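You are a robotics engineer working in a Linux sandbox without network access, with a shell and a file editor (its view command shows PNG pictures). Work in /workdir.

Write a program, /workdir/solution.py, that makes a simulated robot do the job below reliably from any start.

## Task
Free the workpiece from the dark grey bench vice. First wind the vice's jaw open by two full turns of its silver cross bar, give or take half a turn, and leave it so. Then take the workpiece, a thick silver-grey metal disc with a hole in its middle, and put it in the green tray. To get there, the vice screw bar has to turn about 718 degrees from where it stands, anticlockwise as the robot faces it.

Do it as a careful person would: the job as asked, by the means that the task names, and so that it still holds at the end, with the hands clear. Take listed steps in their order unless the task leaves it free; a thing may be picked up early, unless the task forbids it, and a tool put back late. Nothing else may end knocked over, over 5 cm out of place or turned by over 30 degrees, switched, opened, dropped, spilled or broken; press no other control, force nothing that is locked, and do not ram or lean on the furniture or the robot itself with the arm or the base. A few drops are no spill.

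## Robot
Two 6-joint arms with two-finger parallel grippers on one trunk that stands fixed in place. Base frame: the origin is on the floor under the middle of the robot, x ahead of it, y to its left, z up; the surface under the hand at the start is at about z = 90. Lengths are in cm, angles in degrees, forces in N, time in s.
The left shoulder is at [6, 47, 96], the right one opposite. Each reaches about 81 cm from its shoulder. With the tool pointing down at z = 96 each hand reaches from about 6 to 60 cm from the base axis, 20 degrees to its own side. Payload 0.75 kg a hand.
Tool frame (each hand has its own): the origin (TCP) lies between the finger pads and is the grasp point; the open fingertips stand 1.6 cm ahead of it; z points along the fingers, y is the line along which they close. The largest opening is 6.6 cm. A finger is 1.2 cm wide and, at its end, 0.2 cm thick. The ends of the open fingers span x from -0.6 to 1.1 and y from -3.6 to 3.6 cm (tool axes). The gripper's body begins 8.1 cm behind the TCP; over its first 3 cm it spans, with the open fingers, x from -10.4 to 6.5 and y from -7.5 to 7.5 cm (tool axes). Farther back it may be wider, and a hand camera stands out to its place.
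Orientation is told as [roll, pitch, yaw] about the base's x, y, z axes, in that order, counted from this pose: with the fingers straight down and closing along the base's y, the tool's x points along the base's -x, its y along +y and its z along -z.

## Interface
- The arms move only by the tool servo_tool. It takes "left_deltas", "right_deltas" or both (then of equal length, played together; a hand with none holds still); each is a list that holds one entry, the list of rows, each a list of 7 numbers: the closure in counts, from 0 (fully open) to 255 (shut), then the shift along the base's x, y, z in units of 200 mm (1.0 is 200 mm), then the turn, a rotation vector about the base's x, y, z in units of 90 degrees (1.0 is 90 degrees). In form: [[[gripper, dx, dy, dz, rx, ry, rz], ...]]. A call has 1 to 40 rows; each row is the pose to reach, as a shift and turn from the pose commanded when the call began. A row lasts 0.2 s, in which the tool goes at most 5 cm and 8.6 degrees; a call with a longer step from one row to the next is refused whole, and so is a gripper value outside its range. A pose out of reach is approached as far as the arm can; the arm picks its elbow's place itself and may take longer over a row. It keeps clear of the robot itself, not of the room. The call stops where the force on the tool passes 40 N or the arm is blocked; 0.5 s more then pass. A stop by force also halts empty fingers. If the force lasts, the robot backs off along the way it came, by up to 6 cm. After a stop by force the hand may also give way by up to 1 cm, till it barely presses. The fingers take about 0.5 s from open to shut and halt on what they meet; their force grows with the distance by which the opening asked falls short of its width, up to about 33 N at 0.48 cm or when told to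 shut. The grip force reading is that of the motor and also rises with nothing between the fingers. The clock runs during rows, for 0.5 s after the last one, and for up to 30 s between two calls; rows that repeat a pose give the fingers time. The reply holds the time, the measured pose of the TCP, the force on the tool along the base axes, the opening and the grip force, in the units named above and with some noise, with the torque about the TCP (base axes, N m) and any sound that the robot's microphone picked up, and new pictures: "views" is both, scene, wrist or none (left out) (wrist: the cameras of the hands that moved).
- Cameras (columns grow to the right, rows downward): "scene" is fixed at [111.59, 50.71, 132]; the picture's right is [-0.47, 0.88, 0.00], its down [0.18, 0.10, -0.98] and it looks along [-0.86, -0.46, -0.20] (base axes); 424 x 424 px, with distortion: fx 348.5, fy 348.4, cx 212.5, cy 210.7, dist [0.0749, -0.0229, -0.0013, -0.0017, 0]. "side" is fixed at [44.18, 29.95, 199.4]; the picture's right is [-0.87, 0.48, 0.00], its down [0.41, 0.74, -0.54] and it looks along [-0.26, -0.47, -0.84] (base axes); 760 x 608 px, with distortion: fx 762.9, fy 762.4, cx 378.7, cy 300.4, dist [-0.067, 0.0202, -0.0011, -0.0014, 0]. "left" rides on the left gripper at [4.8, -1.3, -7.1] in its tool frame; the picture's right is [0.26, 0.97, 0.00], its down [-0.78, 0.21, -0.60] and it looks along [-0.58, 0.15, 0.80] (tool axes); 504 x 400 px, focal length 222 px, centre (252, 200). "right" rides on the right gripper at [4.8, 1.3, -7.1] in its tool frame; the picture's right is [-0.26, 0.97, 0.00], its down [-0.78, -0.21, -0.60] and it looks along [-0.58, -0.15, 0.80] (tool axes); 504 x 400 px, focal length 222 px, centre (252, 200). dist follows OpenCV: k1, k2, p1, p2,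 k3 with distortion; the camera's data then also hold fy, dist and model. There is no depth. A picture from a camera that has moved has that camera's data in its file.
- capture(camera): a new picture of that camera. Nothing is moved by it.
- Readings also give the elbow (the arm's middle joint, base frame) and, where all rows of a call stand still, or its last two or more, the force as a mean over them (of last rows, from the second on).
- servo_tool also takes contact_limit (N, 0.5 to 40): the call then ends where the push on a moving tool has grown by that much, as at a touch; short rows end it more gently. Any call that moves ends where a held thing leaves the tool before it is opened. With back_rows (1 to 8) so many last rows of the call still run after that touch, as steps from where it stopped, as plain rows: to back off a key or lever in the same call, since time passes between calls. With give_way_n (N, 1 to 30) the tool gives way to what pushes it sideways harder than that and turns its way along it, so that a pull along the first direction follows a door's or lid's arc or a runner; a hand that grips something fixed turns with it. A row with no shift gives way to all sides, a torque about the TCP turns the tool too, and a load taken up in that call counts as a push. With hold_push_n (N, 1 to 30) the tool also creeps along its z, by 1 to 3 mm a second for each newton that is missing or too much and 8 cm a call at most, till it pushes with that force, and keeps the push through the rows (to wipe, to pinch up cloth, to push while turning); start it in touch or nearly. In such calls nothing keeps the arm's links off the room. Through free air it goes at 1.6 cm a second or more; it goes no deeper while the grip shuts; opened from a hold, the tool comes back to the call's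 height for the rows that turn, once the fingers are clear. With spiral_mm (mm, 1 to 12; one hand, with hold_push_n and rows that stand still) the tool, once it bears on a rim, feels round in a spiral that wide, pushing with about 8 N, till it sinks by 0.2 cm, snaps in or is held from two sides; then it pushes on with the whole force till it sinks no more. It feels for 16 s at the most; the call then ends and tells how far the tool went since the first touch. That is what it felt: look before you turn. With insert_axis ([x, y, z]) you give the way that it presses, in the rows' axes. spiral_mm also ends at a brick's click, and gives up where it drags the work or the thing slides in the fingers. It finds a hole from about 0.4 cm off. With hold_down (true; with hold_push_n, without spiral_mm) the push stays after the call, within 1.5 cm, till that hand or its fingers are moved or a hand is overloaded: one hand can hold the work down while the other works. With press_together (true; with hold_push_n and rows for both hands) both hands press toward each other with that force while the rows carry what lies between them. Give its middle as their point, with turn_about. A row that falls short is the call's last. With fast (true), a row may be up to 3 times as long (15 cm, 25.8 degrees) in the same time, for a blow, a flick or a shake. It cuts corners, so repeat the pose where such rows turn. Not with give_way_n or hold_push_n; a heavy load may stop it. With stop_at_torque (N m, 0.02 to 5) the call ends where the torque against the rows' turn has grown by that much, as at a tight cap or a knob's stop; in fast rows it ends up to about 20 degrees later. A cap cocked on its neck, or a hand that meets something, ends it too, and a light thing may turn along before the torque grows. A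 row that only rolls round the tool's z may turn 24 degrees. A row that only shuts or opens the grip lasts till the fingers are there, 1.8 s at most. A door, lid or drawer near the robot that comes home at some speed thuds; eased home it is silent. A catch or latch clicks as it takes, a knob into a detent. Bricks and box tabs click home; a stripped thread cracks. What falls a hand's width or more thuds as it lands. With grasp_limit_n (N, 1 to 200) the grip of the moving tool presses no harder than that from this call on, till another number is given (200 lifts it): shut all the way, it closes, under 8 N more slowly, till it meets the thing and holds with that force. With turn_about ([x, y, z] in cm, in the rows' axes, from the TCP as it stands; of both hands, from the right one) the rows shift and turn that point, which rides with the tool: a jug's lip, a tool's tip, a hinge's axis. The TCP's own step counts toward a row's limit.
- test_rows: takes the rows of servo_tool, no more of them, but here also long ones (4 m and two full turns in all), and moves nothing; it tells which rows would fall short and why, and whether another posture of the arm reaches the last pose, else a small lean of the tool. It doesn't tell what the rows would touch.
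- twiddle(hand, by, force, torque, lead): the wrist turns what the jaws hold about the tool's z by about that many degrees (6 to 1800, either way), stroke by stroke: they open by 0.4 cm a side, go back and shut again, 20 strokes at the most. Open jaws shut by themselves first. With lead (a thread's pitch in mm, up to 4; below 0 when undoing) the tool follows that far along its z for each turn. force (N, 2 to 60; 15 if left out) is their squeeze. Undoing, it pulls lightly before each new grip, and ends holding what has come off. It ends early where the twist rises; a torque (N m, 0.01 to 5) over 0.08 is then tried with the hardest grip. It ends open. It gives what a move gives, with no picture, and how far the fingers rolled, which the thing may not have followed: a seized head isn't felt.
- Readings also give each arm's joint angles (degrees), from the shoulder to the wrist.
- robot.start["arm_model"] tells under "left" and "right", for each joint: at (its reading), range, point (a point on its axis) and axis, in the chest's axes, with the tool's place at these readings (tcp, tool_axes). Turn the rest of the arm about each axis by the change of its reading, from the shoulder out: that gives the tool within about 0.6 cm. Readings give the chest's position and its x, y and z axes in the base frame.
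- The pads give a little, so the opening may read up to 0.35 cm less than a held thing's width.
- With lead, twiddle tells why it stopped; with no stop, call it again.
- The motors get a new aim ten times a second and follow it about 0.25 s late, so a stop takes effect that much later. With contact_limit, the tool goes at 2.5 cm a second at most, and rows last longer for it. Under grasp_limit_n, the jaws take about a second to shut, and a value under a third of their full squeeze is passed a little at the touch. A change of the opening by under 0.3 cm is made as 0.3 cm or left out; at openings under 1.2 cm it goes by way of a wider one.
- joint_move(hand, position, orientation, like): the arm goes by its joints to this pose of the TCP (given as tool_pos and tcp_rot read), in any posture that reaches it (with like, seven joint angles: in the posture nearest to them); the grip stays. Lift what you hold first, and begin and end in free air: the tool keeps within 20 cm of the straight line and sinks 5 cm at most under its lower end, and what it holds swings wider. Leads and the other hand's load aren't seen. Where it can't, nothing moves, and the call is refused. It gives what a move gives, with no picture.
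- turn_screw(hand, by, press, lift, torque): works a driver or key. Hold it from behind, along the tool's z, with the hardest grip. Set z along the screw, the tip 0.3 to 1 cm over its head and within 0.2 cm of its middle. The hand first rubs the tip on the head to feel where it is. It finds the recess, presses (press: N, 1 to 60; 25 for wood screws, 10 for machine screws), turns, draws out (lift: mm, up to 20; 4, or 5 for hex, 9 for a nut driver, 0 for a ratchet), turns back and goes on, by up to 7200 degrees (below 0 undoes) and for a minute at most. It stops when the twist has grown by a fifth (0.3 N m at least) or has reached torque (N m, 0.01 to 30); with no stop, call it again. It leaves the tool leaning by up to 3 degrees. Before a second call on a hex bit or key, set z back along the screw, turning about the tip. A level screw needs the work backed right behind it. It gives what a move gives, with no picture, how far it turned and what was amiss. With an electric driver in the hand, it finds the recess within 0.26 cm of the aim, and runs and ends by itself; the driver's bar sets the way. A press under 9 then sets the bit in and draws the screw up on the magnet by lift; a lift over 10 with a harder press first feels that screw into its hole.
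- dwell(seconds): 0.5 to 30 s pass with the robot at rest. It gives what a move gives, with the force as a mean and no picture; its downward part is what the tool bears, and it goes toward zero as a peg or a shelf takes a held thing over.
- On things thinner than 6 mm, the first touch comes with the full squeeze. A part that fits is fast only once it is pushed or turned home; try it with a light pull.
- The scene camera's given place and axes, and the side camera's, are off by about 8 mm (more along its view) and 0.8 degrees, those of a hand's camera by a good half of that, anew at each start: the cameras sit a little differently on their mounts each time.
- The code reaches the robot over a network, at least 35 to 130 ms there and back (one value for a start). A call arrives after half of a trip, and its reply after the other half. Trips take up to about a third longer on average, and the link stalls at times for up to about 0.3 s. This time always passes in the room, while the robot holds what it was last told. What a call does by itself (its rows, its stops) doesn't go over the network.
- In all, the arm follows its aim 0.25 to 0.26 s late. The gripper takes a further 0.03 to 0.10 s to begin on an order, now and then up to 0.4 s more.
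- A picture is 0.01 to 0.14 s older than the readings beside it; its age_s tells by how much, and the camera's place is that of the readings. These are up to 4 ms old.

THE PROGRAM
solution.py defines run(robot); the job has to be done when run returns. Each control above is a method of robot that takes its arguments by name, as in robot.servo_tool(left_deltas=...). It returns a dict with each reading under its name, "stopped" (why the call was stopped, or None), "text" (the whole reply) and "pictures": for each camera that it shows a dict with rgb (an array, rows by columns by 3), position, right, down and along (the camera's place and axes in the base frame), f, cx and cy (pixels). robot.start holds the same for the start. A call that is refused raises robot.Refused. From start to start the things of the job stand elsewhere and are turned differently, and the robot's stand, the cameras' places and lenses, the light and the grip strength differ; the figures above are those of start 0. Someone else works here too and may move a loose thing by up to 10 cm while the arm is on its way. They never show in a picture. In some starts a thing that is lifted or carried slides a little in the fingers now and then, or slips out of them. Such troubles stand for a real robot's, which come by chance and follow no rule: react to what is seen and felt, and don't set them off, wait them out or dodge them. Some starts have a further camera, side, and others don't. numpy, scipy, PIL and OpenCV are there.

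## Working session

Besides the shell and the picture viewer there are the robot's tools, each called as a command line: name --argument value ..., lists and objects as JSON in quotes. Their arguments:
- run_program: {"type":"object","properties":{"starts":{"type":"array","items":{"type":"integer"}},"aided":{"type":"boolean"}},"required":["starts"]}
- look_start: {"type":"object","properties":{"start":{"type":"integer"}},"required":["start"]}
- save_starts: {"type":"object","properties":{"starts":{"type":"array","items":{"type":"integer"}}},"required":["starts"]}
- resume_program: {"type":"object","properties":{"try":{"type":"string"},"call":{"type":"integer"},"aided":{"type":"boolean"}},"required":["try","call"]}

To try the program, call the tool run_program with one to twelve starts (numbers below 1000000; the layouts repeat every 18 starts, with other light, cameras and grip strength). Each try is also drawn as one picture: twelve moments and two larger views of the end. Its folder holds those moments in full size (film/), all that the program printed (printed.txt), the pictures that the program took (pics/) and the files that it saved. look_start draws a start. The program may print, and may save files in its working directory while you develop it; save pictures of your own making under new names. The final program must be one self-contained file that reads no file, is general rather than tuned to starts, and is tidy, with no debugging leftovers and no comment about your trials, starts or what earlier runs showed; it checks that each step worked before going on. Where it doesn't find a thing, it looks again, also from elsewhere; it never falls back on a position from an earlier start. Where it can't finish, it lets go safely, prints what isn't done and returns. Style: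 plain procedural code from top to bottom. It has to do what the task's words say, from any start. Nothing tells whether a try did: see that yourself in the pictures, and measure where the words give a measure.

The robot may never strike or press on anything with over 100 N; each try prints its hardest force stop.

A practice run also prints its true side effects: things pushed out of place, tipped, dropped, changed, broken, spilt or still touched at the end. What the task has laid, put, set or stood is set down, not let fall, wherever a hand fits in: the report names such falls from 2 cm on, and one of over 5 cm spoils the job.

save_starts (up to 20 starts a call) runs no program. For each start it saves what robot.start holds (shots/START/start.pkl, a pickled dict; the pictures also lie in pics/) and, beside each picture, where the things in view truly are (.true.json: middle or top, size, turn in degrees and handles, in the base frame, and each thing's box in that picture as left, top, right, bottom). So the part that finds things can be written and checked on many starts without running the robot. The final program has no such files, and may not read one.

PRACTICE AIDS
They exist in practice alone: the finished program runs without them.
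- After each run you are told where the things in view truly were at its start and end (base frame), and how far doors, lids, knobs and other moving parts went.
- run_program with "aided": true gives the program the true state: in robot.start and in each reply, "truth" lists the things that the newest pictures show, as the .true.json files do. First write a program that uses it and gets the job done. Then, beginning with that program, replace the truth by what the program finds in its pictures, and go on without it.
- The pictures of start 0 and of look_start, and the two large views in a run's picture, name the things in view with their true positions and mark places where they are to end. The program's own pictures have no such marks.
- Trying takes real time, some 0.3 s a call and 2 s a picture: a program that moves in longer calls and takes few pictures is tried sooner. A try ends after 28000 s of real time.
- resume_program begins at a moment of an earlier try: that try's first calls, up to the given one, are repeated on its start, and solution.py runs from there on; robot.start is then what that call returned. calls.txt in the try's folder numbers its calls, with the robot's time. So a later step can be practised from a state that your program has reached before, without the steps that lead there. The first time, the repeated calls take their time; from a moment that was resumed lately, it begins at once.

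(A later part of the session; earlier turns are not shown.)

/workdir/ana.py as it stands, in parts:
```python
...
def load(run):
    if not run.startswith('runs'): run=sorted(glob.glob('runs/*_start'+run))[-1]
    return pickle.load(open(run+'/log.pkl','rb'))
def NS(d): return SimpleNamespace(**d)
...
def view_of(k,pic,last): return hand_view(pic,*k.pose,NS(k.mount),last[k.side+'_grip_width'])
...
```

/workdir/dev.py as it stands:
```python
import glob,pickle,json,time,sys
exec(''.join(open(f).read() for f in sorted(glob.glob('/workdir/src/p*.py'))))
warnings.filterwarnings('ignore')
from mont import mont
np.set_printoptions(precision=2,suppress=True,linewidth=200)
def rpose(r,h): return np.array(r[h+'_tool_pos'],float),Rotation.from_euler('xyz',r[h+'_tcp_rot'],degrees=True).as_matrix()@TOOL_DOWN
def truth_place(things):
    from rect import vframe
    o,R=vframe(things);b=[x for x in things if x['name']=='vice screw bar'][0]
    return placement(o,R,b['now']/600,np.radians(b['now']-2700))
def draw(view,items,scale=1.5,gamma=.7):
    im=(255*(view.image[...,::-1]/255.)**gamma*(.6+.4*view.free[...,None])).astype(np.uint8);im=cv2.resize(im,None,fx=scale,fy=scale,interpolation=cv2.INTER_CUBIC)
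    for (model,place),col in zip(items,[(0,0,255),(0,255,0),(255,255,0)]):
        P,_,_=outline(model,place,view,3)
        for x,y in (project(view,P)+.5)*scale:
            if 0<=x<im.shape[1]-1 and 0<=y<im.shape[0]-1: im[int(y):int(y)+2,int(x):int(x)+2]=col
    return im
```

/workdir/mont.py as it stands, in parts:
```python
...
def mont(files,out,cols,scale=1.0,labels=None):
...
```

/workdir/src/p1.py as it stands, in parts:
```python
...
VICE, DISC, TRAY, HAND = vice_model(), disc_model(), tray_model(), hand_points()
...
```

run_program --starts '[100,101,102,103,104,105,106,107]' --aided true

```text
start 100: the program ran to its end; ended at 353 s after 304 calls; force stops 0; side effects: none; picture: runs/010_start100/film.png
truly, at the start (base frame, cm): vice screw bar middle [29.7, -11.3, 95.8], turned to 2701.7 degrees (shut 0.0, open 4680.0); seal carrier middle [36.1, -18.5, 99.3], turned -135.0 degrees; green weighing tray middle [49.5, -32.5, 90.8], turned -135.0 degrees; vice jaw middle [35.2, -16.9, 97.3], slid to 4.5 (shut 0.0, open 8.0); ink pad middle [58.3, -47.7, 90.8], turned -135.0 degrees; rubber stamp middle [68.6, -58.7, 93.9], turned -125.0 degrees; job card middle [72.1, -41.0, 90.0], turned -131.0 degrees
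truly, at the end (base frame, cm): vice screw bar middle [28.8, -10.4, 95.8], turned to 3419.8 degrees (shut 0.0, open 4680.0); seal carrier middle [49.9, -33.2, 91.0], turned -135.0 degrees; green weighing tray middle [49.5, -32.5, 90.8], turned -135.0 degrees; vice jaw middle [34.4, -16.0, 97.3], slid to 5.7 (shut 0.0, open 8.0); ink pad middle [58.3, -47.7, 90.8], turned -135.0 degrees
truly, parts that move: vice screw bar turns from 0 (shut) to 4680 (open) degrees: 2701.7 at the start, 2701.7 to 3419.8 on the way, 3419.8 at the end; vice jaw slides from 0 (shut) to 80 (open) mm: 45 at the start, 45 to 57 on the way, 57 at the end
The bar has turned by 718 degrees, the jaw by 1.17 cm.
found [3.4 0.5 9.2] 1 0.72 true [3.6 0.3 9. ] 0
DROP at -12.0 -found [-10.3   0.9  10. ] 1 0.64 true [-10.3   0.6  10. ] 0
DROP at -11.9 -found [-10.2   0.7  10. ] 1 0.6 true [-10.1   0.4  10. ] 0
-pick failed 282
-found [-10.2   0.8  10. ] 1 0.64 true [-10.1   0.4  10. ] 0
DROP at -11.5 -found [-9.4  0.9 10. ] 1 0.59 true [-9.4  0.6 10. ] 0
found [-17.8   1.2   0.7] 2 0.76 true [-17.8   0.7   0.8] 0
The disc lies in the tray.

start 101: the program ran to its end; ended at 837 s after 819 calls; force stops 0; side effects: none; picture: runs/010_start101/film.png
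truly, at the start (base frame, cm): vice screw bar middle [26.1, -14.8, 95.8], turned to 2701.7 degrees (shut 0.0, open 4680.0); seal carrier middle [32.6, -22.0, 99.3], turned -135.0 degrees; green weighing tray middle [46.0, -36.1, 90.8], turned -135.0 degrees; vice jaw middle [31.7, -20.4, 97.3], slid to 4.5 (shut 0.0, open 8.0); ink pad middle [54.8, -51.2, 90.8], turned -135.0 degrees
truly, at the end (base frame, cm): vice screw bar middle [25.3, -14.0, 95.8], turned to 3420.5 degrees (shut 0.0, open 4680.0); seal carrier middle [65.2, -48.2, 90.6], turned -107.0 degrees; green weighing tray middle [46.0, -36.1, 90.8], turned -135.0 degrees; ink pad middle [54.5, -51.5, 90.8], turned -138.0 degrees; job card middle [68.9, -42.7, 90.0], turned -115.0 degrees; rubber stamp middle [65.1, -62.2, 93.9], turned -125.0 degrees; vice jaw middle [30.9, -19.5, 97.3], slid to 5.7 (shut 0.0, open 8.0)
truly, parts that move: vice screw bar turns from 0 (shut) to 4680 (open) degrees: 2701.7 at the start, 2701.7 to 3420.5 on the way, 3420.5 at the end; vice jaw slides from 0 (shut) to 80 (open) mm: 45 at the start, 45 to 57 on the way, 57 at the end
The bar has turned by 719 degrees, the jaw by 1.19 cm.
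found [3.4 0.5 9.2] 1 0.8 true [3.5 0.3 8.9] 0
DROP at -12.2 found [-9.5  0.7 10.1] 3 0.66 true [-10.1   0.2   9.9] 0
DROP at -0.5 -found [2.2 0.2 9.2] 3 0.57 true [ 2.4 -0.1  8.9] 180
-pick failed 277
-found [2.3 0.2 9.2] 1 0.56 true [ 2.4 -0.1  8.9] 180
found [2.4 0.2 9.2] 5 0.55 true [ 2.4 -0.1  8.9] 180
DROP at -14.9 found [-38.3  -2.9   0.6] 2 0.7 true [-39.1  -3.9   0.3] 0
pick failed 436
found [-38.6  -2.3   0.6] 2 0.68 true [-39.4  -3.4   0.3] 0
found [-39.4  -2.7   0.6] 4 0.76 true [-39.4  -3.4   0.3] 0
pick failed 573
found [-38.4  -3.9   0.5] 2 0.68 true [-39.1  -5.    0.3] 0
found [-39.1  -4.4   0.6] 4 0.74 true [-39.1  -5.    0.3] 0
pick failed 773
found [-38.3  -3.8   0.6] 2 0.72 true [-39.1  -5.    0.3] 0
pick failed 967
Stopped: the disc did not come to lie in the tray. Not done: putting the disc in the tray.

start 102: the program ran to its end; ended at 286 s after 221 calls; force stops 0; side effects: none; picture: runs/010_start102/film.png
truly, at the start (base frame, cm): vice screw bar middle [19.1, -14.8, 95.8], turned to 2701.7 degrees (shut 0.0, open 4680.0); seal carrier middle [25.5, -22.0, 99.3], turned -135.0 degrees; green weighing tray middle [38.9, -36.1, 90.8], turned -135.0 degrees; vice jaw middle [24.6, -20.4, 97.3], slid to 4.5 (shut 0.0, open 8.0); ink pad middle [47.7, -51.2, 90.8], turned -135.0 degrees
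truly, at the end (base frame, cm): vice screw bar middle [18.2, -14.0, 95.8], turned to 3421.0 degrees (shut 0.0, open 4680.0); seal carrier middle [30.7, -27.1, 101.2], turned -138.0 degrees; green weighing tray middle [38.9, -36.1, 90.8], turned -135.0 degrees; ink pad middle [47.7, -51.2, 90.8], turned -135.0 degrees; job card middle [61.5, -44.5, 90.0], turned -131.0 degrees; rubber stamp middle [58.0, -62.2, 93.9], turned -125.0 degrees; vice jaw middle [23.8, -19.6, 97.3], slid to 5.7 (shut 0.0, open 8.0)
truly, parts that move: vice screw bar turns from 0 (shut) to 4680 (open) degrees: 2701.7 at the start, 2701.7 to 3421 on the way, 3421 at the end; vice jaw slides from 0 (shut) to 80 (open) mm: 45 at the start, 45 to 57 on the way, 57 at the end
The bar has turned by 719 degrees, the jaw by 1.20 cm.
found [3.4 0.5 9.2] 1 0.76 true [3.2 0.2 8.8] 0
DROP at -1.8 -found [2.9 0.6 9.2] 1 0.6 true [2.7 0.3 8.8] 180
DROP at -3.8 -------Stopped: the disc was not found. Not done: putting the disc in the tray.

start 103: the program ran to its end; ended at 256 s after 192 calls; force stops 0; side effects: none; picture: runs/010_start103/film.png
truly, at the start (base frame, cm): vice screw bar middle [19.1, -0.7, 95.8], turned to 2701.7 degrees (shut 0.0, open 4680.0); seal carrier middle [25.5, -7.9, 99.3], turned -135.0 degrees; green weighing tray middle [38.9, -21.9, 90.8], turned -135.0 degrees; vice jaw middle [24.6, -6.3, 97.3], slid to 4.5 (shut 0.0, open 8.0); ink pad middle [47.7, -37.1, 90.8], turned -135.0 degrees; job card middle [61.5, -30.4, 90.0], turned -131.0 degrees
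truly, at the end (base frame, cm): vice screw bar middle [18.2, 0.2, 95.8], turned to 3420.0 degrees (shut 0.0, open 4680.0); seal carrier middle [48.9, -32.8, 92.1], turned -143.0 degrees; green weighing tray middle [39.6, -22.7, 90.8], turned -135.0 degrees; ink pad middle [47.9, -37.3, 90.8], turned -136.0 degrees; job card middle [61.5, -30.4, 90.0], turned -131.0 degrees; rubber stamp middle [58.0, -48.1, 93.9], turned -125.0 degrees; knurled chamber cap middle [80.6, -26.9, 94.8], turned -135.0 degrees; vice jaw middle [23.8, -5.4, 97.3], slid to 5.7 (shut 0.0, open 8.0)
truly, parts that move: vice screw bar turns from 0 (shut) to 4680 (open) degrees: 2701.7 at the start, 2701.7 to 3420 on the way, 3420 at the end; vice jaw slides from 0 (shut) to 80 (open) mm: 45 at the start, 45 to 57 on the way, 57 at the end
STOP 6 stopped in row 1 (right hand): the arm was blocked (hand on the other arm); the commanded pose is no
The bar has turned by 719 degrees, the jaw by 1.18 cm.
found [3.5 0.6 9.2] 0 0.77 true [3.7 0.6 9.1] 0
DROP at -12.2 -------Stopped: the disc was not found. Not done: putting the disc in the tray.

start 104: the program ran to its end; ended at 366 s after 298 calls; force stops 0; side effects: none; picture: runs/010_start104/film.png
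truly, at the start (base frame, cm): vice screw bar middle [22.6, -11.3, 95.8], turned to 2701.7 degrees (shut 0.0, open 4680.0); seal carrier middle [29.1, -18.5, 99.3], turned -135.0 degrees; green weighing tray middle [42.4, -32.5, 90.8], turned -135.0 degrees; vice jaw middle [28.2, -16.9, 97.3], slid to 4.5 (shut 0.0, open 8.0); ink pad middle [51.2, -47.7, 90.8], turned -135.0 degrees
truly, at the end (base frame, cm): vice screw bar middle [21.8, -10.4, 95.8], turned to 3420.8 degrees (shut 0.0, open 4680.0); seal carrier middle [42.9, -32.9, 91.0], turned -99.0 degrees; green weighing tray middle [42.5, -32.5, 90.8], turned -135.0 degrees; ink pad middle [51.2, -47.7, 90.8], turned -135.0 degrees; vice jaw middle [27.3, -16.0, 97.3], slid to 5.7 (shut 0.0, open 8.0); rubber stamp middle [61.5, -58.7, 93.9], turned -125.0 degrees; job card middle [65.1, -41.0, 90.0], turned -131.0 degrees
truly, parts that move: vice screw bar turns from 0 (shut) to 4680 (open) degrees: 2701.7 at the start, 2701.7 to 3420.8 on the way, 3420.8 at the end; vice jaw slides from 0 (shut) to 80 (open) mm: 45 at the start, 45 to 57 on the way, 57 at the end
The bar has turned by 719 degrees, the jaw by 1.20 cm.
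found [3.4 0.6 9.2] 1 0.71 true [3.8 0.5 9.2] 0
DROP at -7.3 -found [-8.4  0.2 10. ] 0 0.69 true [-8.2  0.5 10.2] 0
-pick failed 238
-found [-8.4  0.2 10. ] 0 0.67 true [-8.2  0.5 10.2] 0
-pick failed 255
-found [-8.4  0.2 10. ] 0 0.66 true [-8.2  0.5 10.2] 0
DROP at -7.8 found [-8.9  0.8 10.1] 4 0.57 true [-8.5  1.1 10.2] 0
DROP at -7.8 -found [-7.9  0.9 10. ] 1 0.69 true [-7.7  1.2 10.2] 0
found [-17.7   0.8   0.6] 1 0.74 true [-17.4   1.4   1. ] 0
The disc lies in the tray.

start 105: the program ran to its end; ended at 336 s after 269 calls; force stops 0; side effects: none; picture: runs/010_start105/film.png
truly, at the start (base frame, cm): vice screw bar middle [29.7, -11.3, 95.8], turned to 2701.7 degrees (shut 0.0, open 4680.0); seal carrier middle [36.2, -18.5, 99.3], turned -135.0 degrees; green weighing tray middle [49.5, -32.5, 90.8], turned -135.0 degrees; vice jaw middle [35.3, -16.9, 97.3], slid to 4.5 (shut 0.0, open 8.0); ink pad middle [58.3, -47.7, 90.8], turned -135.0 degrees
truly, at the end (base frame, cm): vice screw bar middle [28.8, -10.4, 95.8], turned to 3420.4 degrees (shut 0.0, open 4680.0); seal carrier middle [42.4, -27.2, 100.2], turned -126.0 degrees; green weighing tray middle [49.5, -32.5, 90.8], turned -135.0 degrees; ink pad middle [58.3, -47.7, 90.8], turned -135.0 degrees; job card middle [72.1, -41.0, 90.0], turned -131.0 degrees; vice jaw middle [34.4, -16.0, 97.3], slid to 5.7 (shut 0.0, open 8.0); rubber stamp middle [68.6, -58.7, 93.9], turned -125.0 degrees; knurled chamber cap middle [91.2, -37.5, 94.8], turned -135.0 degrees
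truly, parts that move: vice screw bar turns from 0 (shut) to 4680 (open) degrees: 2701.7 at the start, 2701.7 to 3420.4 on the way, 3420.4 at the end; vice jaw slides from 0 (shut) to 80 (open) mm: 45 at the start, 45 to 57 on the way, 57 at the end
The bar has turned by 719 degrees, the jaw by 1.17 cm.
found [3.4 0.5 9.2] 3 0.73 true [ 4.5 -0.7  8.9] 0
DROP at 1.6 -found [3.4 0.3 9.2] 2 0.76 true [ 4.5 -0.9  8.9] 0
STOP 267 stopped in row 1 (right hand): the held thing left the tool; the commanded pose is now the measured 
DROP at -2.3 ---found [3.1 1.1 9.2] 1 0.56 true [ 4.1 -0.1  8.9] 180
STOP 317 stopped in row 3 (right hand): the held thing left the tool; the commanded pose is now the measured 
STOP 318 stopped in row 1 (right hand): the held thing left the tool; the commanded pose is now the measured 
DROP at -6.7 -------Stopped: the disc was not found. Not done: putting the disc in the tray.

start 106: the program ran to its end; ended at 281 s after 222 calls; force stops 3, the hardest at 40 N; side effects: none; picture: runs/010_start106/film.png
truly, at the start (base frame, cm): vice screw bar middle [26.1, -14.8, 95.8], turned to 2701.7 degrees (shut 0.0, open 4680.0); seal carrier middle [32.6, -22.0, 99.3], turned -135.0 degrees; green weighing tray middle [46.0, -36.1, 90.8], turned -135.0 degrees; vice jaw middle [31.7, -20.4, 97.3], slid to 4.5 (shut 0.0, open 8.0); ink pad middle [54.8, -51.2, 90.8], turned -135.0 degrees
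truly, at the end (base frame, cm): vice screw bar middle [25.3, -14.0, 95.8], turned to 3420.2 degrees (shut 0.0, open 4680.0); seal carrier middle [37.2, -27.2, 101.3], turned -132.0 degrees; green weighing tray middle [46.0, -36.1, 90.8], turned -135.0 degrees; ink pad middle [54.8, -51.2, 90.8], turned -135.0 degrees; job card middle [68.6, -44.5, 90.0], turned -131.0 degrees; rubber stamp middle [65.1, -62.2, 93.9], turned -125.0 degrees; vice jaw middle [30.9, -19.6, 97.3], slid to 5.7 (shut 0.0, open 8.0)
truly, parts that move: vice screw bar turns from 0 (shut) to 4680 (open) degrees: 2701.7 at the start, 2701.7 to 3420.2 on the way, 3420.2 at the end; vice jaw slides from 0 (shut) to 80 (open) mm: 45 at the start, 45 to 57 on the way, 57 at the end
The bar has turned by 719 degrees, the jaw by 1.18 cm.
found [3.4 0.5 9.2] 2 0.77 true [2.6 1.2 9.1] 0
DROP at -8.8 found [-8.3  0.5 10. ] 1 0.7 true [-9.1  1.3 10.1] 0
DROP at -3.8 ------STOP 291 stopped in row 2 (right hand): the force on the tool passed its limit at 40 N (the readings are from
-Stopped: the disc was not found. Not done: putting the disc in the tray.
STOP 297 stopped in row 2 (right hand): the force on the tool passed its limit at 40 N (the readings are from
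STOP 298 stopped in row 2 (right hand): the force on the tool passed its limit at 40 N (the readings are from

start 107: the program ran to its end; ended at 338 s after 259 calls; force stops 0; side effects: none; picture: runs/010_start107/film.png
truly, at the start (base frame, cm): vice screw bar middle [19.1, -14.8, 95.8], turned to 2701.7 degrees (shut 0.0, open 4680.0); seal carrier middle [25.5, -22.0, 99.3], turned -135.0 degrees; green weighing tray middle [38.9, -36.1, 90.8], turned -135.0 degrees; vice jaw middle [24.6, -20.4, 97.3], slid to 4.5 (shut 0.0, open 8.0); ink pad middle [47.7, -51.2, 90.8], turned -135.0 degrees; job card middle [61.5, -44.5, 90.0], turned -131.0 degrees
truly, at the end (base frame, cm): vice screw bar middle [18.2, -14.0, 95.8], turned to 3420.5 degrees (shut 0.0, open 4680.0); seal carrier middle [44.4, -35.0, 92.7], turned -177.0 degrees; green weighing tray middle [39.0, -36.3, 90.8], turned -135.0 degrees; ink pad middle [47.7, -51.2, 90.8], turned -135.0 degrees; job card middle [61.5, -44.5, 90.0], turned -131.0 degrees; rubber stamp middle [58.0, -62.2, 93.9], turned -125.0 degrees; knurled chamber cap middle [80.6, -41.0, 94.8], turned -135.0 degrees; vice jaw middle [23.8, -19.5, 97.3], slid to 5.7 (shut 0.0, open 8.0)
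truly, parts that move: vice screw bar turns from 0 (shut) to 4680 (open) degrees: 2701.7 at the start, 2701.7 to 3420.5 on the way, 3420.5 at the end; vice jaw slides from 0 (shut) to 80 (open) mm: 45 at the start, 45 to 57 on the way, 57 at the end
The bar has turned by 718 degrees, the jaw by 1.19 cm.
found [3.4 0.5 9.2] 1 0.74 true [3.6 0.7 9. ] 0
STOP 215 stopped in row 1 (right hand): the held thing left the tool; the commanded pose is now the measured 
pick failed 216
-found [3.  0.6 9.2] 2 0.76 true [3.2 0.8 9. ] 0
DROP at -3.7 -found [-8.   0.5 10. ] 1 0.65 true [-7.9  1.  10. ] 0
DROP at -14.5 found [-19.3   0.3   0.6] 2 0.63 true [-19.5   1.1   0.8] 180
found [-19.8   0.2   0.9] 2 0.56 true [-19.5   1.1   0.8] 180
STOP 314 stopped in row 1 (right hand): the held thing left the tool; the commanded pose is now the measured 
pick failed 315
-------Stopped: the disc was not found. Not done: putting the disc in the tray.
```

```bash
cd /workdir && python3 ana.py 103 c 0 22 | cut -c1-200; python3 ana.py 106 c 280 300 | cut -c1-200; head -12 runs/010_start103/calls.txt | cut -c1-200
```

```text
0 start
1 r 0 cmd [14.57 -9.07 -1.05] [ -0.   0. -50.] got [14.34 -8.92 -1.06] z 113.99 F [-13.  25. -18.] T [-0.5 -0.3 -0.1] w 6.6 
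2 capture
3 fit
4 r 0 cmd [ 2.8  -0.28  0.09] [0. 1. 4.] got [ 0.56 -0.83  0.75] z 114.74 F [-23.  23.  -9.] T [-1.3 -2.  -1. ] w 6.6 
5 r 0 cmd [ 2.25  0.54 -0.66] [ 0. -1.  7.] got [ 0.14 -0.23  0.02] z 114.76 F [-29.   4.  10.] T [-1.2 -2.6 -1.8] w 6.6 
6 r 0 cmd [ 2.1   0.77 -0.68] [ 1. -0.  6.] got [0.11 0.1  0.15] z 114.91 F [ -7.  17. -12.] T [-0.3 -0.1  0. ] w 6.6 stopped in row 1 (right hand): the arm w
7 capture
8 fit
9 r 0 cmd [-1.89  0.8  -3.86] [ 1. -0.  5.] got [-1.82  0.47 -4.74] z 110.17 F [ 11. -24.  13.] T [ 0.3  0.2 -0. ] w 6.6 
10 r 0 cmd [-0.07  0.33  0.88] [-1. -0.  1.] got [-0.13  0.36  0.83] z 111.0 F [  8. -20.  10.] T [ 0.4  0.  -0. ] w 6.6 
11 capture
12 fit
13 r 0 cmd [-32.51  25.04   5.95] [ 1.  0. 46.] got [-32.57  25.48   7.25] z 118.25 F [  7.   6. -14.] T [-0.2  0.3 -0.1] w 6.6 
14 joint_move
15 l 0 cmd [ 0.22 -0.37 -8.87] [1. 1. 0.] got [ 0.4  -0.66 -7.8 ] z 101.12 F [-1.  1.  6.] T [ 0.1 -0.3 -0.2] w 6.6 
16 l 0 cmd [-0.18  0.3  -1.07] [-1. -0.  0.] got [-0.15  0.16 -1.29] z 99.83 F [ 0. -2.  6.] T [ 0.1 -0.3 -0.1] w 6.6 
17 capture
18 fit
19 l 0 cmd [-3.06  1.47 -3.25] [-58.  12.  -4.] got [-2.91  1.31 -3.44] z 96.39 F [ 7. -7.  6.] T [ 0.1 -0.4 -0.1] w 6.6 
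20 capture
21 fit
280 capture
281 fit
282 fit
283 disc
284 r 0 cmd [  0.29 -23.59   0.68] [-1.  1. -0.] got [  0.25 -18.03   0.72] z 111.16 F [  6.   6. -13.] T [-4.6  2.3 -0.7] w 6.59 
285 r 0 cmd [ 0.03 -5.56 -0.04] [ 2. -1.  0.] got [ 0.02 -0.05 -0.05] z 111.11 F [-1. -2. -5.] T [-3.8  1.8 -0.5] w 6.59 
286 r 0 cmd [ 0.01 -5.51  0.01] [ 2. -1.  0.] got [ 0.04  0.04 -0.84] z 110.27 F [-2. -4. -5.] T [-2.   1.  -0.3] w 6.59 
287 capture
288 fit
289 disc
290 r 0 cmd [-8.96  6.48  0.02] [ 4. -1. -0.] got [-1.71  0.95  1.26] z 111.53 F [ 10.   9. -17.] T [-5.8  3.2 -0.9] w 6.59 
291 r 0 cmd [-7.25  5.53 -1.24] [ 6. -3.  0.] got [-1.36 -0.37 -1.09] z 110.44 F [  3.   5. -11.] T [-0.9  0.5 -0.1] w 6.59 stopped in row 2 (right hand): the force
292 capture
293 fit
294 fit
295 disc
296 r 0 cmd [0. 0. 0.] [0. 0. 0.] got [-0.01  0.01 -1.06] z 109.38 F [-1. -1. -1.] T [ 0.2 -0.1  0. ] w 6.59 
297 r 0 cmd [-0.7   0.6   5.93] [0. 0. 0.] got [-0.11 -0.19 -1.32] z 108.06 F [-14. -21.   8.] T [ 0.2 -0.3  0. ] w 6.59 stopped in row 2 (right hand): the force
298 r 0 cmd [0. 0. 8.] [0. 0. 0.] got [-0.03 -0.08  0.58] z 108.64 F [ -6. -11.   0.] T [ 0.2 -0.2  0. ] w 6.59 stopped in row 2 (right hand): the force
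1 4.6 s servo_tool
2 4.7 s capture
3 8.7 s servo_tool
4 9.4 s servo_tool
5 10.4 s servo_tool
6 10.5 s capture
7 12.7 s servo_tool
8 13.5 s servo_tool
9 13.6 s capture
10 18.8 s servo_tool
11 23.0 s joint_move
12 24.4 s servo_tool
```

View /workdir/runs/010_start106/film.png

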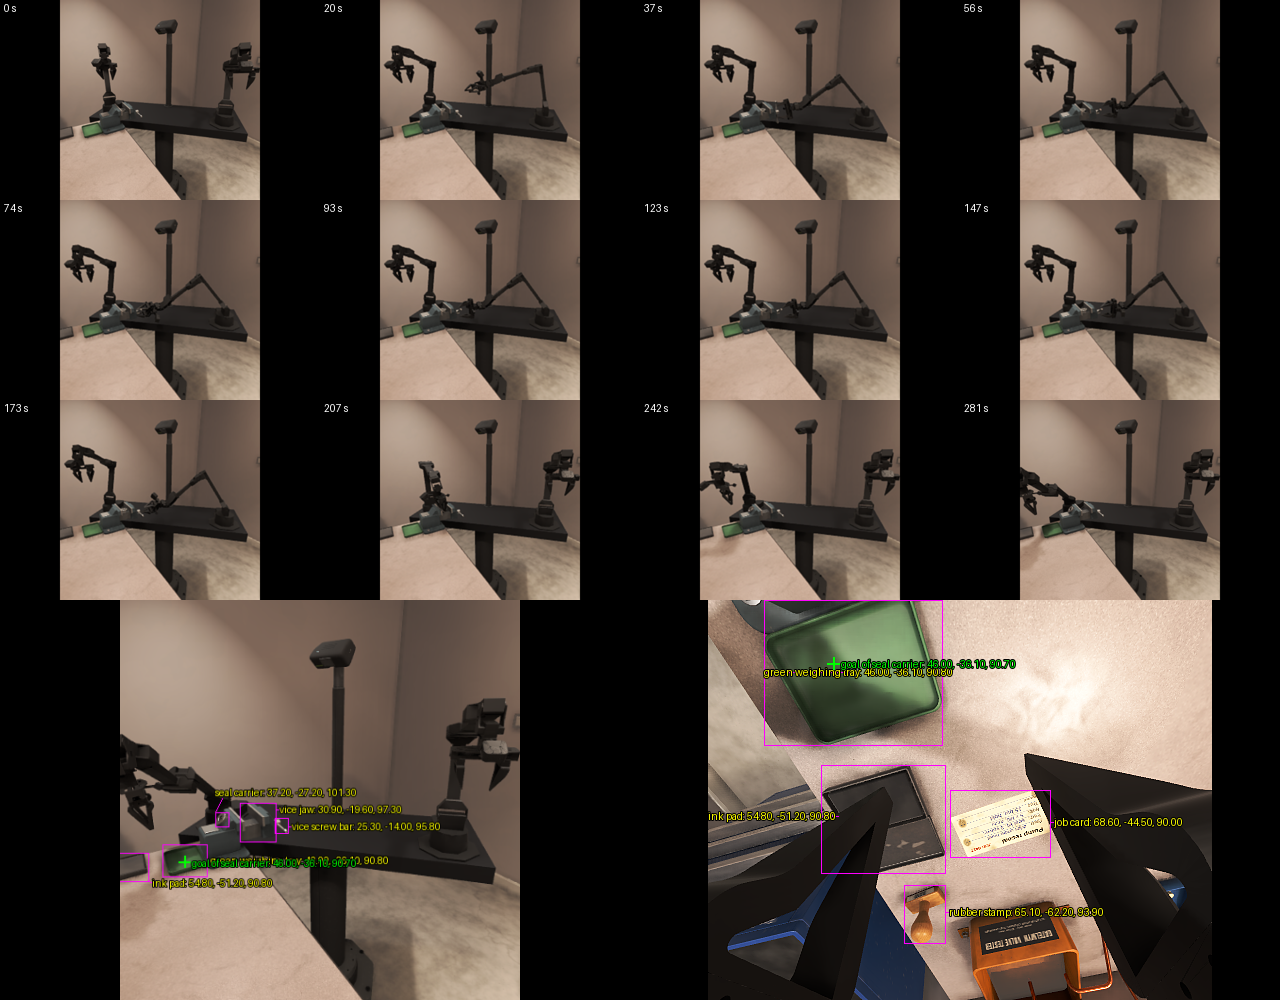

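```bash
cd /workdir && python3 - <<'E'
from ana import *
L=load('103')
for i in (1,4,5,6,9,10):
    r=L[i][2];print(i,r['right_tool_pos'],r['right_tcp_rot'],r['right_joint angles'],r['right_elbow'],r['left_tool_pos'],r['stopped'])
print(L[6][2]['text'])
L2=load('106')
for i in (279,284,285,290,291,297,298):
    r=L2[i][2];print(i,r.get('right_tool_pos'),r.get('right_tcp_rot'),r.get('right_joint angles'),r.get('right_elbow'),r.get('stopped'))
print(L2[284][2]['text'])
ims=[L[2][2]['pictures']['right']['rgb'],L[7][2]['pictures']['right']['rgb'],L2[287][2]['pictures']['right']['rgb'],L2[292][2]['pictures']['right']['rgb']]
mont([im[...,::-1] for im in ims],'v/a.png',2,1)
E
ls runs/010_start103/film runs/010_start106/film
```

```text
1 [23.92, -5.64, 113.99] [0.1, -1.0, -50.1] [67.0, 25.9, 0.0, 37.3, -1.0, 117.2, 116.5] [13.2, -30.0, 120.39] [28.0, 7.79, 114.93] None
4 [24.11, -4.66, 114.74] [0.4, -2.3, -53.3] [67.8, 34.1, 0.0, 20.9, -2.7, 125.8, 119.5] [14.21, -26.9, 117.5] [28.36, 8.62, 115.72] None
5 [24.17, -4.4, 114.76] [1.1, -2.1, -52.9] [67.9, 34.2, 0.0, 20.7, -2.8, 125.2, 119.1] [14.2, -26.8, 117.51] [28.37, 8.88, 115.86] None
6 [24.02, -4.39, 114.91] [1.3, -1.8, -51.6] [68.0, 33.7, 0.0, 21.4, -2.6, 124.7, 118.1] [14.1, -26.99, 117.7] [28.31, 9.09, 116.1] stopped in row 1 (right hand): the arm was blocked (hand on the other arm); the commanded pose is now the measured one
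9 [24.98, -6.01, 110.17] [-1.0, -2.1, -47.2] [65.8, 22.7, 0.0, 50.3, -1.6, 108.7, 112.6] [13.0, -31.4, 121.42] [28.38, 9.13, 116.06] None
10 [24.82, -6.36, 111.0] [0.1, -1.6, -46.2] [65.8, 21.2, 0.0, 51.0, -1.5, 108.3, 111.5] [12.69, -31.99, 121.81] [28.38, 9.13, 116.05] None
t: 10.4
left_tool_pos: [28.31, 9.09, 116.1]
left_tcp_rot: [0.9, 0.1, -0.4]
left_contact_force: [-4.7, 7.2, -5.7]
left_ft_torque: [-0.07, -0.05, 0.02]
left_grip_width: 6.6
left_gripper_force: 0.0
left_joint angles: [59.7, 27.0, 0.0, 30.7, -0.4, 123.2, 59.0]
left_elbow: [15.5, 30.7, 120.01]
right_tool_pos: [24.02, -4.39, 114.91]
right_tcp_rot: [1.3, -1.8, -51.6]
right_contact_force: [-7.5, -17.2, -12.4]
right_ft_torque: [0.3, -0.18, 0.02]
right_grip_width: 6.6
right_gripper_force: 0.1
right_joint angles: [68.0, 33.7, 0.0, 21.4, -2.6, 124.7, 118.1]
right_elbow: [14.1, -26.99, 117.7]
right joints allow a turn about the tool's z of: [50.0, -290.0]
chest position: [0.01, -0.02, 96.0]
chest axes: [[1.0, 0.0, 0.0], [0.0, 1.0, 0.0], [0.0, 0.0, 1.0]]
stops so far: 1
stopped in row 1 (right hand): the arm was blocked (hand on the other arm); the commanded pose is now the measured one
279 [42.51, -46.19, 110.44] [4.7, 7.2, -45.2] [-3.2, 3.0, 0.0, 78.3, 8.4, 100.8, 43.7] [13.49, -47.41, 125.69] None
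284 [55.08, -33.26, 111.16] [7.7, 4.9, -45.3] [12.4, 42.2, 0.0, 14.0, 9.5, 119.5, 63.0] [29.99, -41.69, 114.19] None
285 [55.1, -33.21, 111.11] [7.7, 4.9, -45.3] [12.5, 43.2, 0.0, 12.1, 9.6, 120.4, 63.2] [30.3, -41.6, 113.81] None
290 [55.59, -35.09, 111.53] [8.6, 3.8, -45.4] [10.4, 40.6, 0.0, 16.3, 9.0, 117.8, 60.6] [29.71, -42.69, 114.88] None
291 [56.82, -35.79, 110.44] [9.6, 3.6, -46.0] [9.2, 40.9, 0.0, 18.4, 9.2, 114.5, 59.8] [29.81, -43.1, 114.81] stopped in row 2 (right hand): the force on the tool passed its limit at 40 N (the readings are from after the stop); the commanded pose is now the measured one
297 [57.03, -35.74, 108.06] [6.8, 5.7, -46.3] [9.2, 42.6, 0.0, 20.1, 9.4, 114.6, 59.9] [30.41, -43.12, 114.1] stopped in row 2 (right hand): the force on the tool passed its limit at 40 N (the readings are from after the stop); the commanded pose is now the measured one
298 [57.11, -35.7, 108.64] [7.7, 5.1, -46.4] [9.2, 42.4, 0.0, 19.2, 9.5, 114.6, 60.2] [30.29, -43.1, 114.1] stopped in row 2 (right hand): the force on the tool passed its limit at 40 N (the readings are from after the stop); the commanded pose is now the measured one
t: 265.8
left_tool_pos: [31.76, 46.42, 115.95]
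left_tcp_rot: [-2.2, 7.2, 1.5]
left_contact_force: [0.1, 0.6, 0.5]
left_ft_torque: [0.01, 0.01, -0.04]
left_grip_width: 6.59
left_gripper_force: 0.1
left_joint angles: [-0.5, -11.8, 0.0, 84.0, 2.5, 115.0, 2.0]
left_elbow: [5.67, 47.01, 126.62]
right_tool_pos: [55.08, -33.26, 111.16]
right_tcp_rot: [7.7, 4.9, -45.3]
right_contact_force: [-8.4, -0.1, -13.0]
right_ft_torque: [1.63, -4.94, -0.73]
right_grip_width: 6.59
right_gripper_force: 0.1
right_joint angles: [12.4, 42.2, 0.0, 14.0, 9.5, 119.5, 63.0]
right_elbow: [29.99, -41.69, 114.19]
right hand out of reach, approached as far as the arm can: row 8 (row 8: the arm is stretched; short by 1.3 cm and 0.0 degrees)
right joints allow a turn about the tool's z of: [110.0, -230.0]
chest position: [-0.0, 0.02, 96.0]
chest axes: [[1.0, 0.0, 0.0], [0.0, 1.0, 0.0], [0.0, 0.0, 1.0]]
runs/010_start103/film:
00_0s.png
01_24s.png
02_43s.png
03_57s.png
04_75s.png
05_94s.png
06_113s.png
07_138s.png
08_165s.png
09_188s.png
10_221s.png
11_256s.png

runs/010_start106/film:
00_0s.png
01_20s.png
02_37s.png
03_56s.png
04_74s.png
05_93s.png
06_123s.png
07_147s.png
08_173s.png
09_207s.png
10_242s.png
11_281s.png
```

```bash
cd /workdir && cat > dsamp.py <<'E'
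from ana import *
def samples(L):
    out=[];tr=None
    for i,(n,kw,r) in enumerate(L):
        if n=='capture':
            pic=r['pictures'][kw['camera']];tr=[t for t in r.get('truth',[]) if t['name']=='seal carrier']
        if n in('servo_tool','start','joint_move'): last=r
        if n=='fit': fit=NS(kw)
        if n=='disc':
            v=view_of(fit,pic,last);v.R,v.o=kw['view']['R'],kw['view']['o']
            out.append(SimpleNamespace(i=i,view=v,vice=NS(kw['vice']),found=kw['found'] and NS(kw['found']),truth=tr[0] if tr else None,aligned=kw['view'].get('shows_vice')))
    return out
if __name__=='__main__':
    ims=[];lab=[]
    for a in sys.argv[1:]:
        s,js=a.split(':');S=samples(load(s))
        for j in eval('['+js+']'):
            x=S[j];ims.append(draw(x.view,[(DISC,x.found)] if x.found else [],1));lab.append(f'{s}:{j} {x.truth and x.truth["tilt"]}')
    mont(ims,'v/a.png',3,1,lab)
E
python3 - <<'E'
from dsamp import *
for s in range(100,108):
    S=samples(load(str(s)))
    print(s,[(j,x.truth and x.truth['tilt'],'F' if x.found else '-') for j,x in enumerate(S)])
import glob
for s in range(18):
    st=pickle.load(open(f'shots/{s}/start.pkl','rb'))
    T=[t for f in glob.glob(f'shots/{s}/**/*.true.json',recursive=True) for t in json.load(open(f))['things']]
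    print(s,[t['centre'] for t in T if t['name']=='seal carrier'][0],st['left_tool_pos'],st['right_tool_pos'])
E
```

```text
100 [(0, 0, 'F'), (1, 0, '-'), (2, 0, 'F'), (3, 0, '-'), (4, 0, 'F'), (5, 0, '-'), (6, 0, '-'), (7, 0, 'F'), (8, 0, '-'), (9, 0, 'F'), (10, 0, 'F')]
101 [(0, 0, 'F'), (1, 0, 'F'), (2, 180, '-'), (3, 180, 'F'), (4, 180, '-'), (5, 180, '-'), (6, 180, 'F'), (7, 180, 'F'), (8, 0, 'F'), (9, 0, 'F'), (10, 0, 'F'), (11, 0, 'F'), (12, 0, 'F'), (13, 0, 'F')]
102 [(0, 0, 'F'), (1, 180, '-'), (2, 180, 'F'), (3, 137, '-'), (4, 137, '-'), (5, 137, '-'), (6, 137, '-'), (7, 137, '-'), (8, 137, '-'), (9, 137, '-')]
103 [(0, 0, 'F'), (1, 177, '-'), (2, 177, '-'), (3, 177, '-'), (4, 177, '-'), (5, 177, '-'), (6, 177, '-'), (7, 177, '-')]
104 [(0, 0, 'F'), (1, 0, '-'), (2, 0, 'F'), (3, 0, '-'), (4, 0, '-'), (5, 0, 'F'), (6, 0, '-'), (7, 0, '-'), (8, 0, 'F'), (9, 0, 'F'), (10, 0, '-'), (11, 0, 'F'), (12, 0, 'F')]
105 [(0, 0, 'F'), (1, 0, '-'), (2, 0, 'F'), (3, 180, '-'), (4, 180, '-'), (5, 180, '-'), (6, 180, 'F'), (7, 180, '-'), (8, 180, '-'), (9, 180, '-'), (10, 180, '-'), (11, 180, '-'), (12, 180, '-'), (13, 180, '-')]
106 [(0, 0, 'F'), (1, 0, 'F'), (2, 49, '-'), (3, 49, '-'), (4, 49, '-'), (5, 49, '-'), (6, 49, '-'), (7, 49, '-'), (8, 49, '-')]
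107 [(0, 0, 'F'), (1, 0, '-'), (2, 0, 'F'), (3, 0, '-'), (4, 0, 'F'), (5, 180, 'F'), (6, 180, 'F'), (7, 90, '-'), (8, 90, '-'), (9, 90, '-'), (10, 90, '-'), (11, 90, '-'), (12, 90, '-'), (13, 90, '-')]
0 [29.1, -25.5, 99.3] [29.99, 46.95, 115.84] [29.67, -38.6, 115.08]
1 [25.5, -14.9, 99.3] [30.03, 47.0, 115.79] [30.11, -44.59, 115.1]
2 [32.6, -14.9, 99.3] [30.04, 47.03, 115.8] [27.48, -22.32, 115.0]
3 [25.5, -14.9, 99.3] [30.09, 47.04, 118.23] [26.31, -32.63, 118.59]
4 [36.2, -18.5, 99.3] [30.03, 46.98, 115.78] [30.16, -28.98, 115.07]
5 [32.6, -14.9, 99.3] [30.05, 46.97, 115.82] [31.2, -27.9, 115.05]
6 [25.5, -22.0, 99.3] [30.05, 46.97, 115.82] [27.56, -36.99, 115.15]
7 [29.1, -18.5, 99.3] [30.04, 46.96, 115.8] [26.09, -32.69, 120.54]
8 [29.1, -18.5, 99.3] [30.03, 47.05, 115.81] [31.19, -43.14, 115.16]
9 [36.1, -18.5, 99.3] [30.06, 46.95, 118.83] [28.33, -30.84, 119.1]
10 [36.2, -18.5, 99.3] [29.99, 47.05, 115.83] [34.19, -37.4, 115.07]
11 [32.6, -22.0, 99.3] [30.04, 46.96, 115.82] [32.01, -33.49, 115.05]
12 [25.5, -22.0, 99.3] [30.04, 47.03, 115.79] [28.13, -30.94, 115.04]
13 [25.5, -7.9, 99.3] [30.09, 47.03, 117.13] [30.77, -17.68, 117.37]
14 [29.1, -18.5, 99.3] [30.07, 47.03, 115.78] [23.39, -34.74, 120.84]
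15 [36.1, -18.5, 99.3] [30.03, 47.04, 115.81] [30.95, -41.16, 115.1]
16 [32.6, -22.0, 99.3] [30.03, 46.97, 115.78] [30.03, -41.92, 115.14]
17 [25.5, -22.0, 99.3] [29.99, 46.97, 115.83] [32.28, -36.43, 115.14]
```

```bash
cd /workdir && python3 dsamp.py 100:5 101:4 102:4 103:1 104:3 105:8 106:3 107:7 105:4
```

```text
(no output)
```

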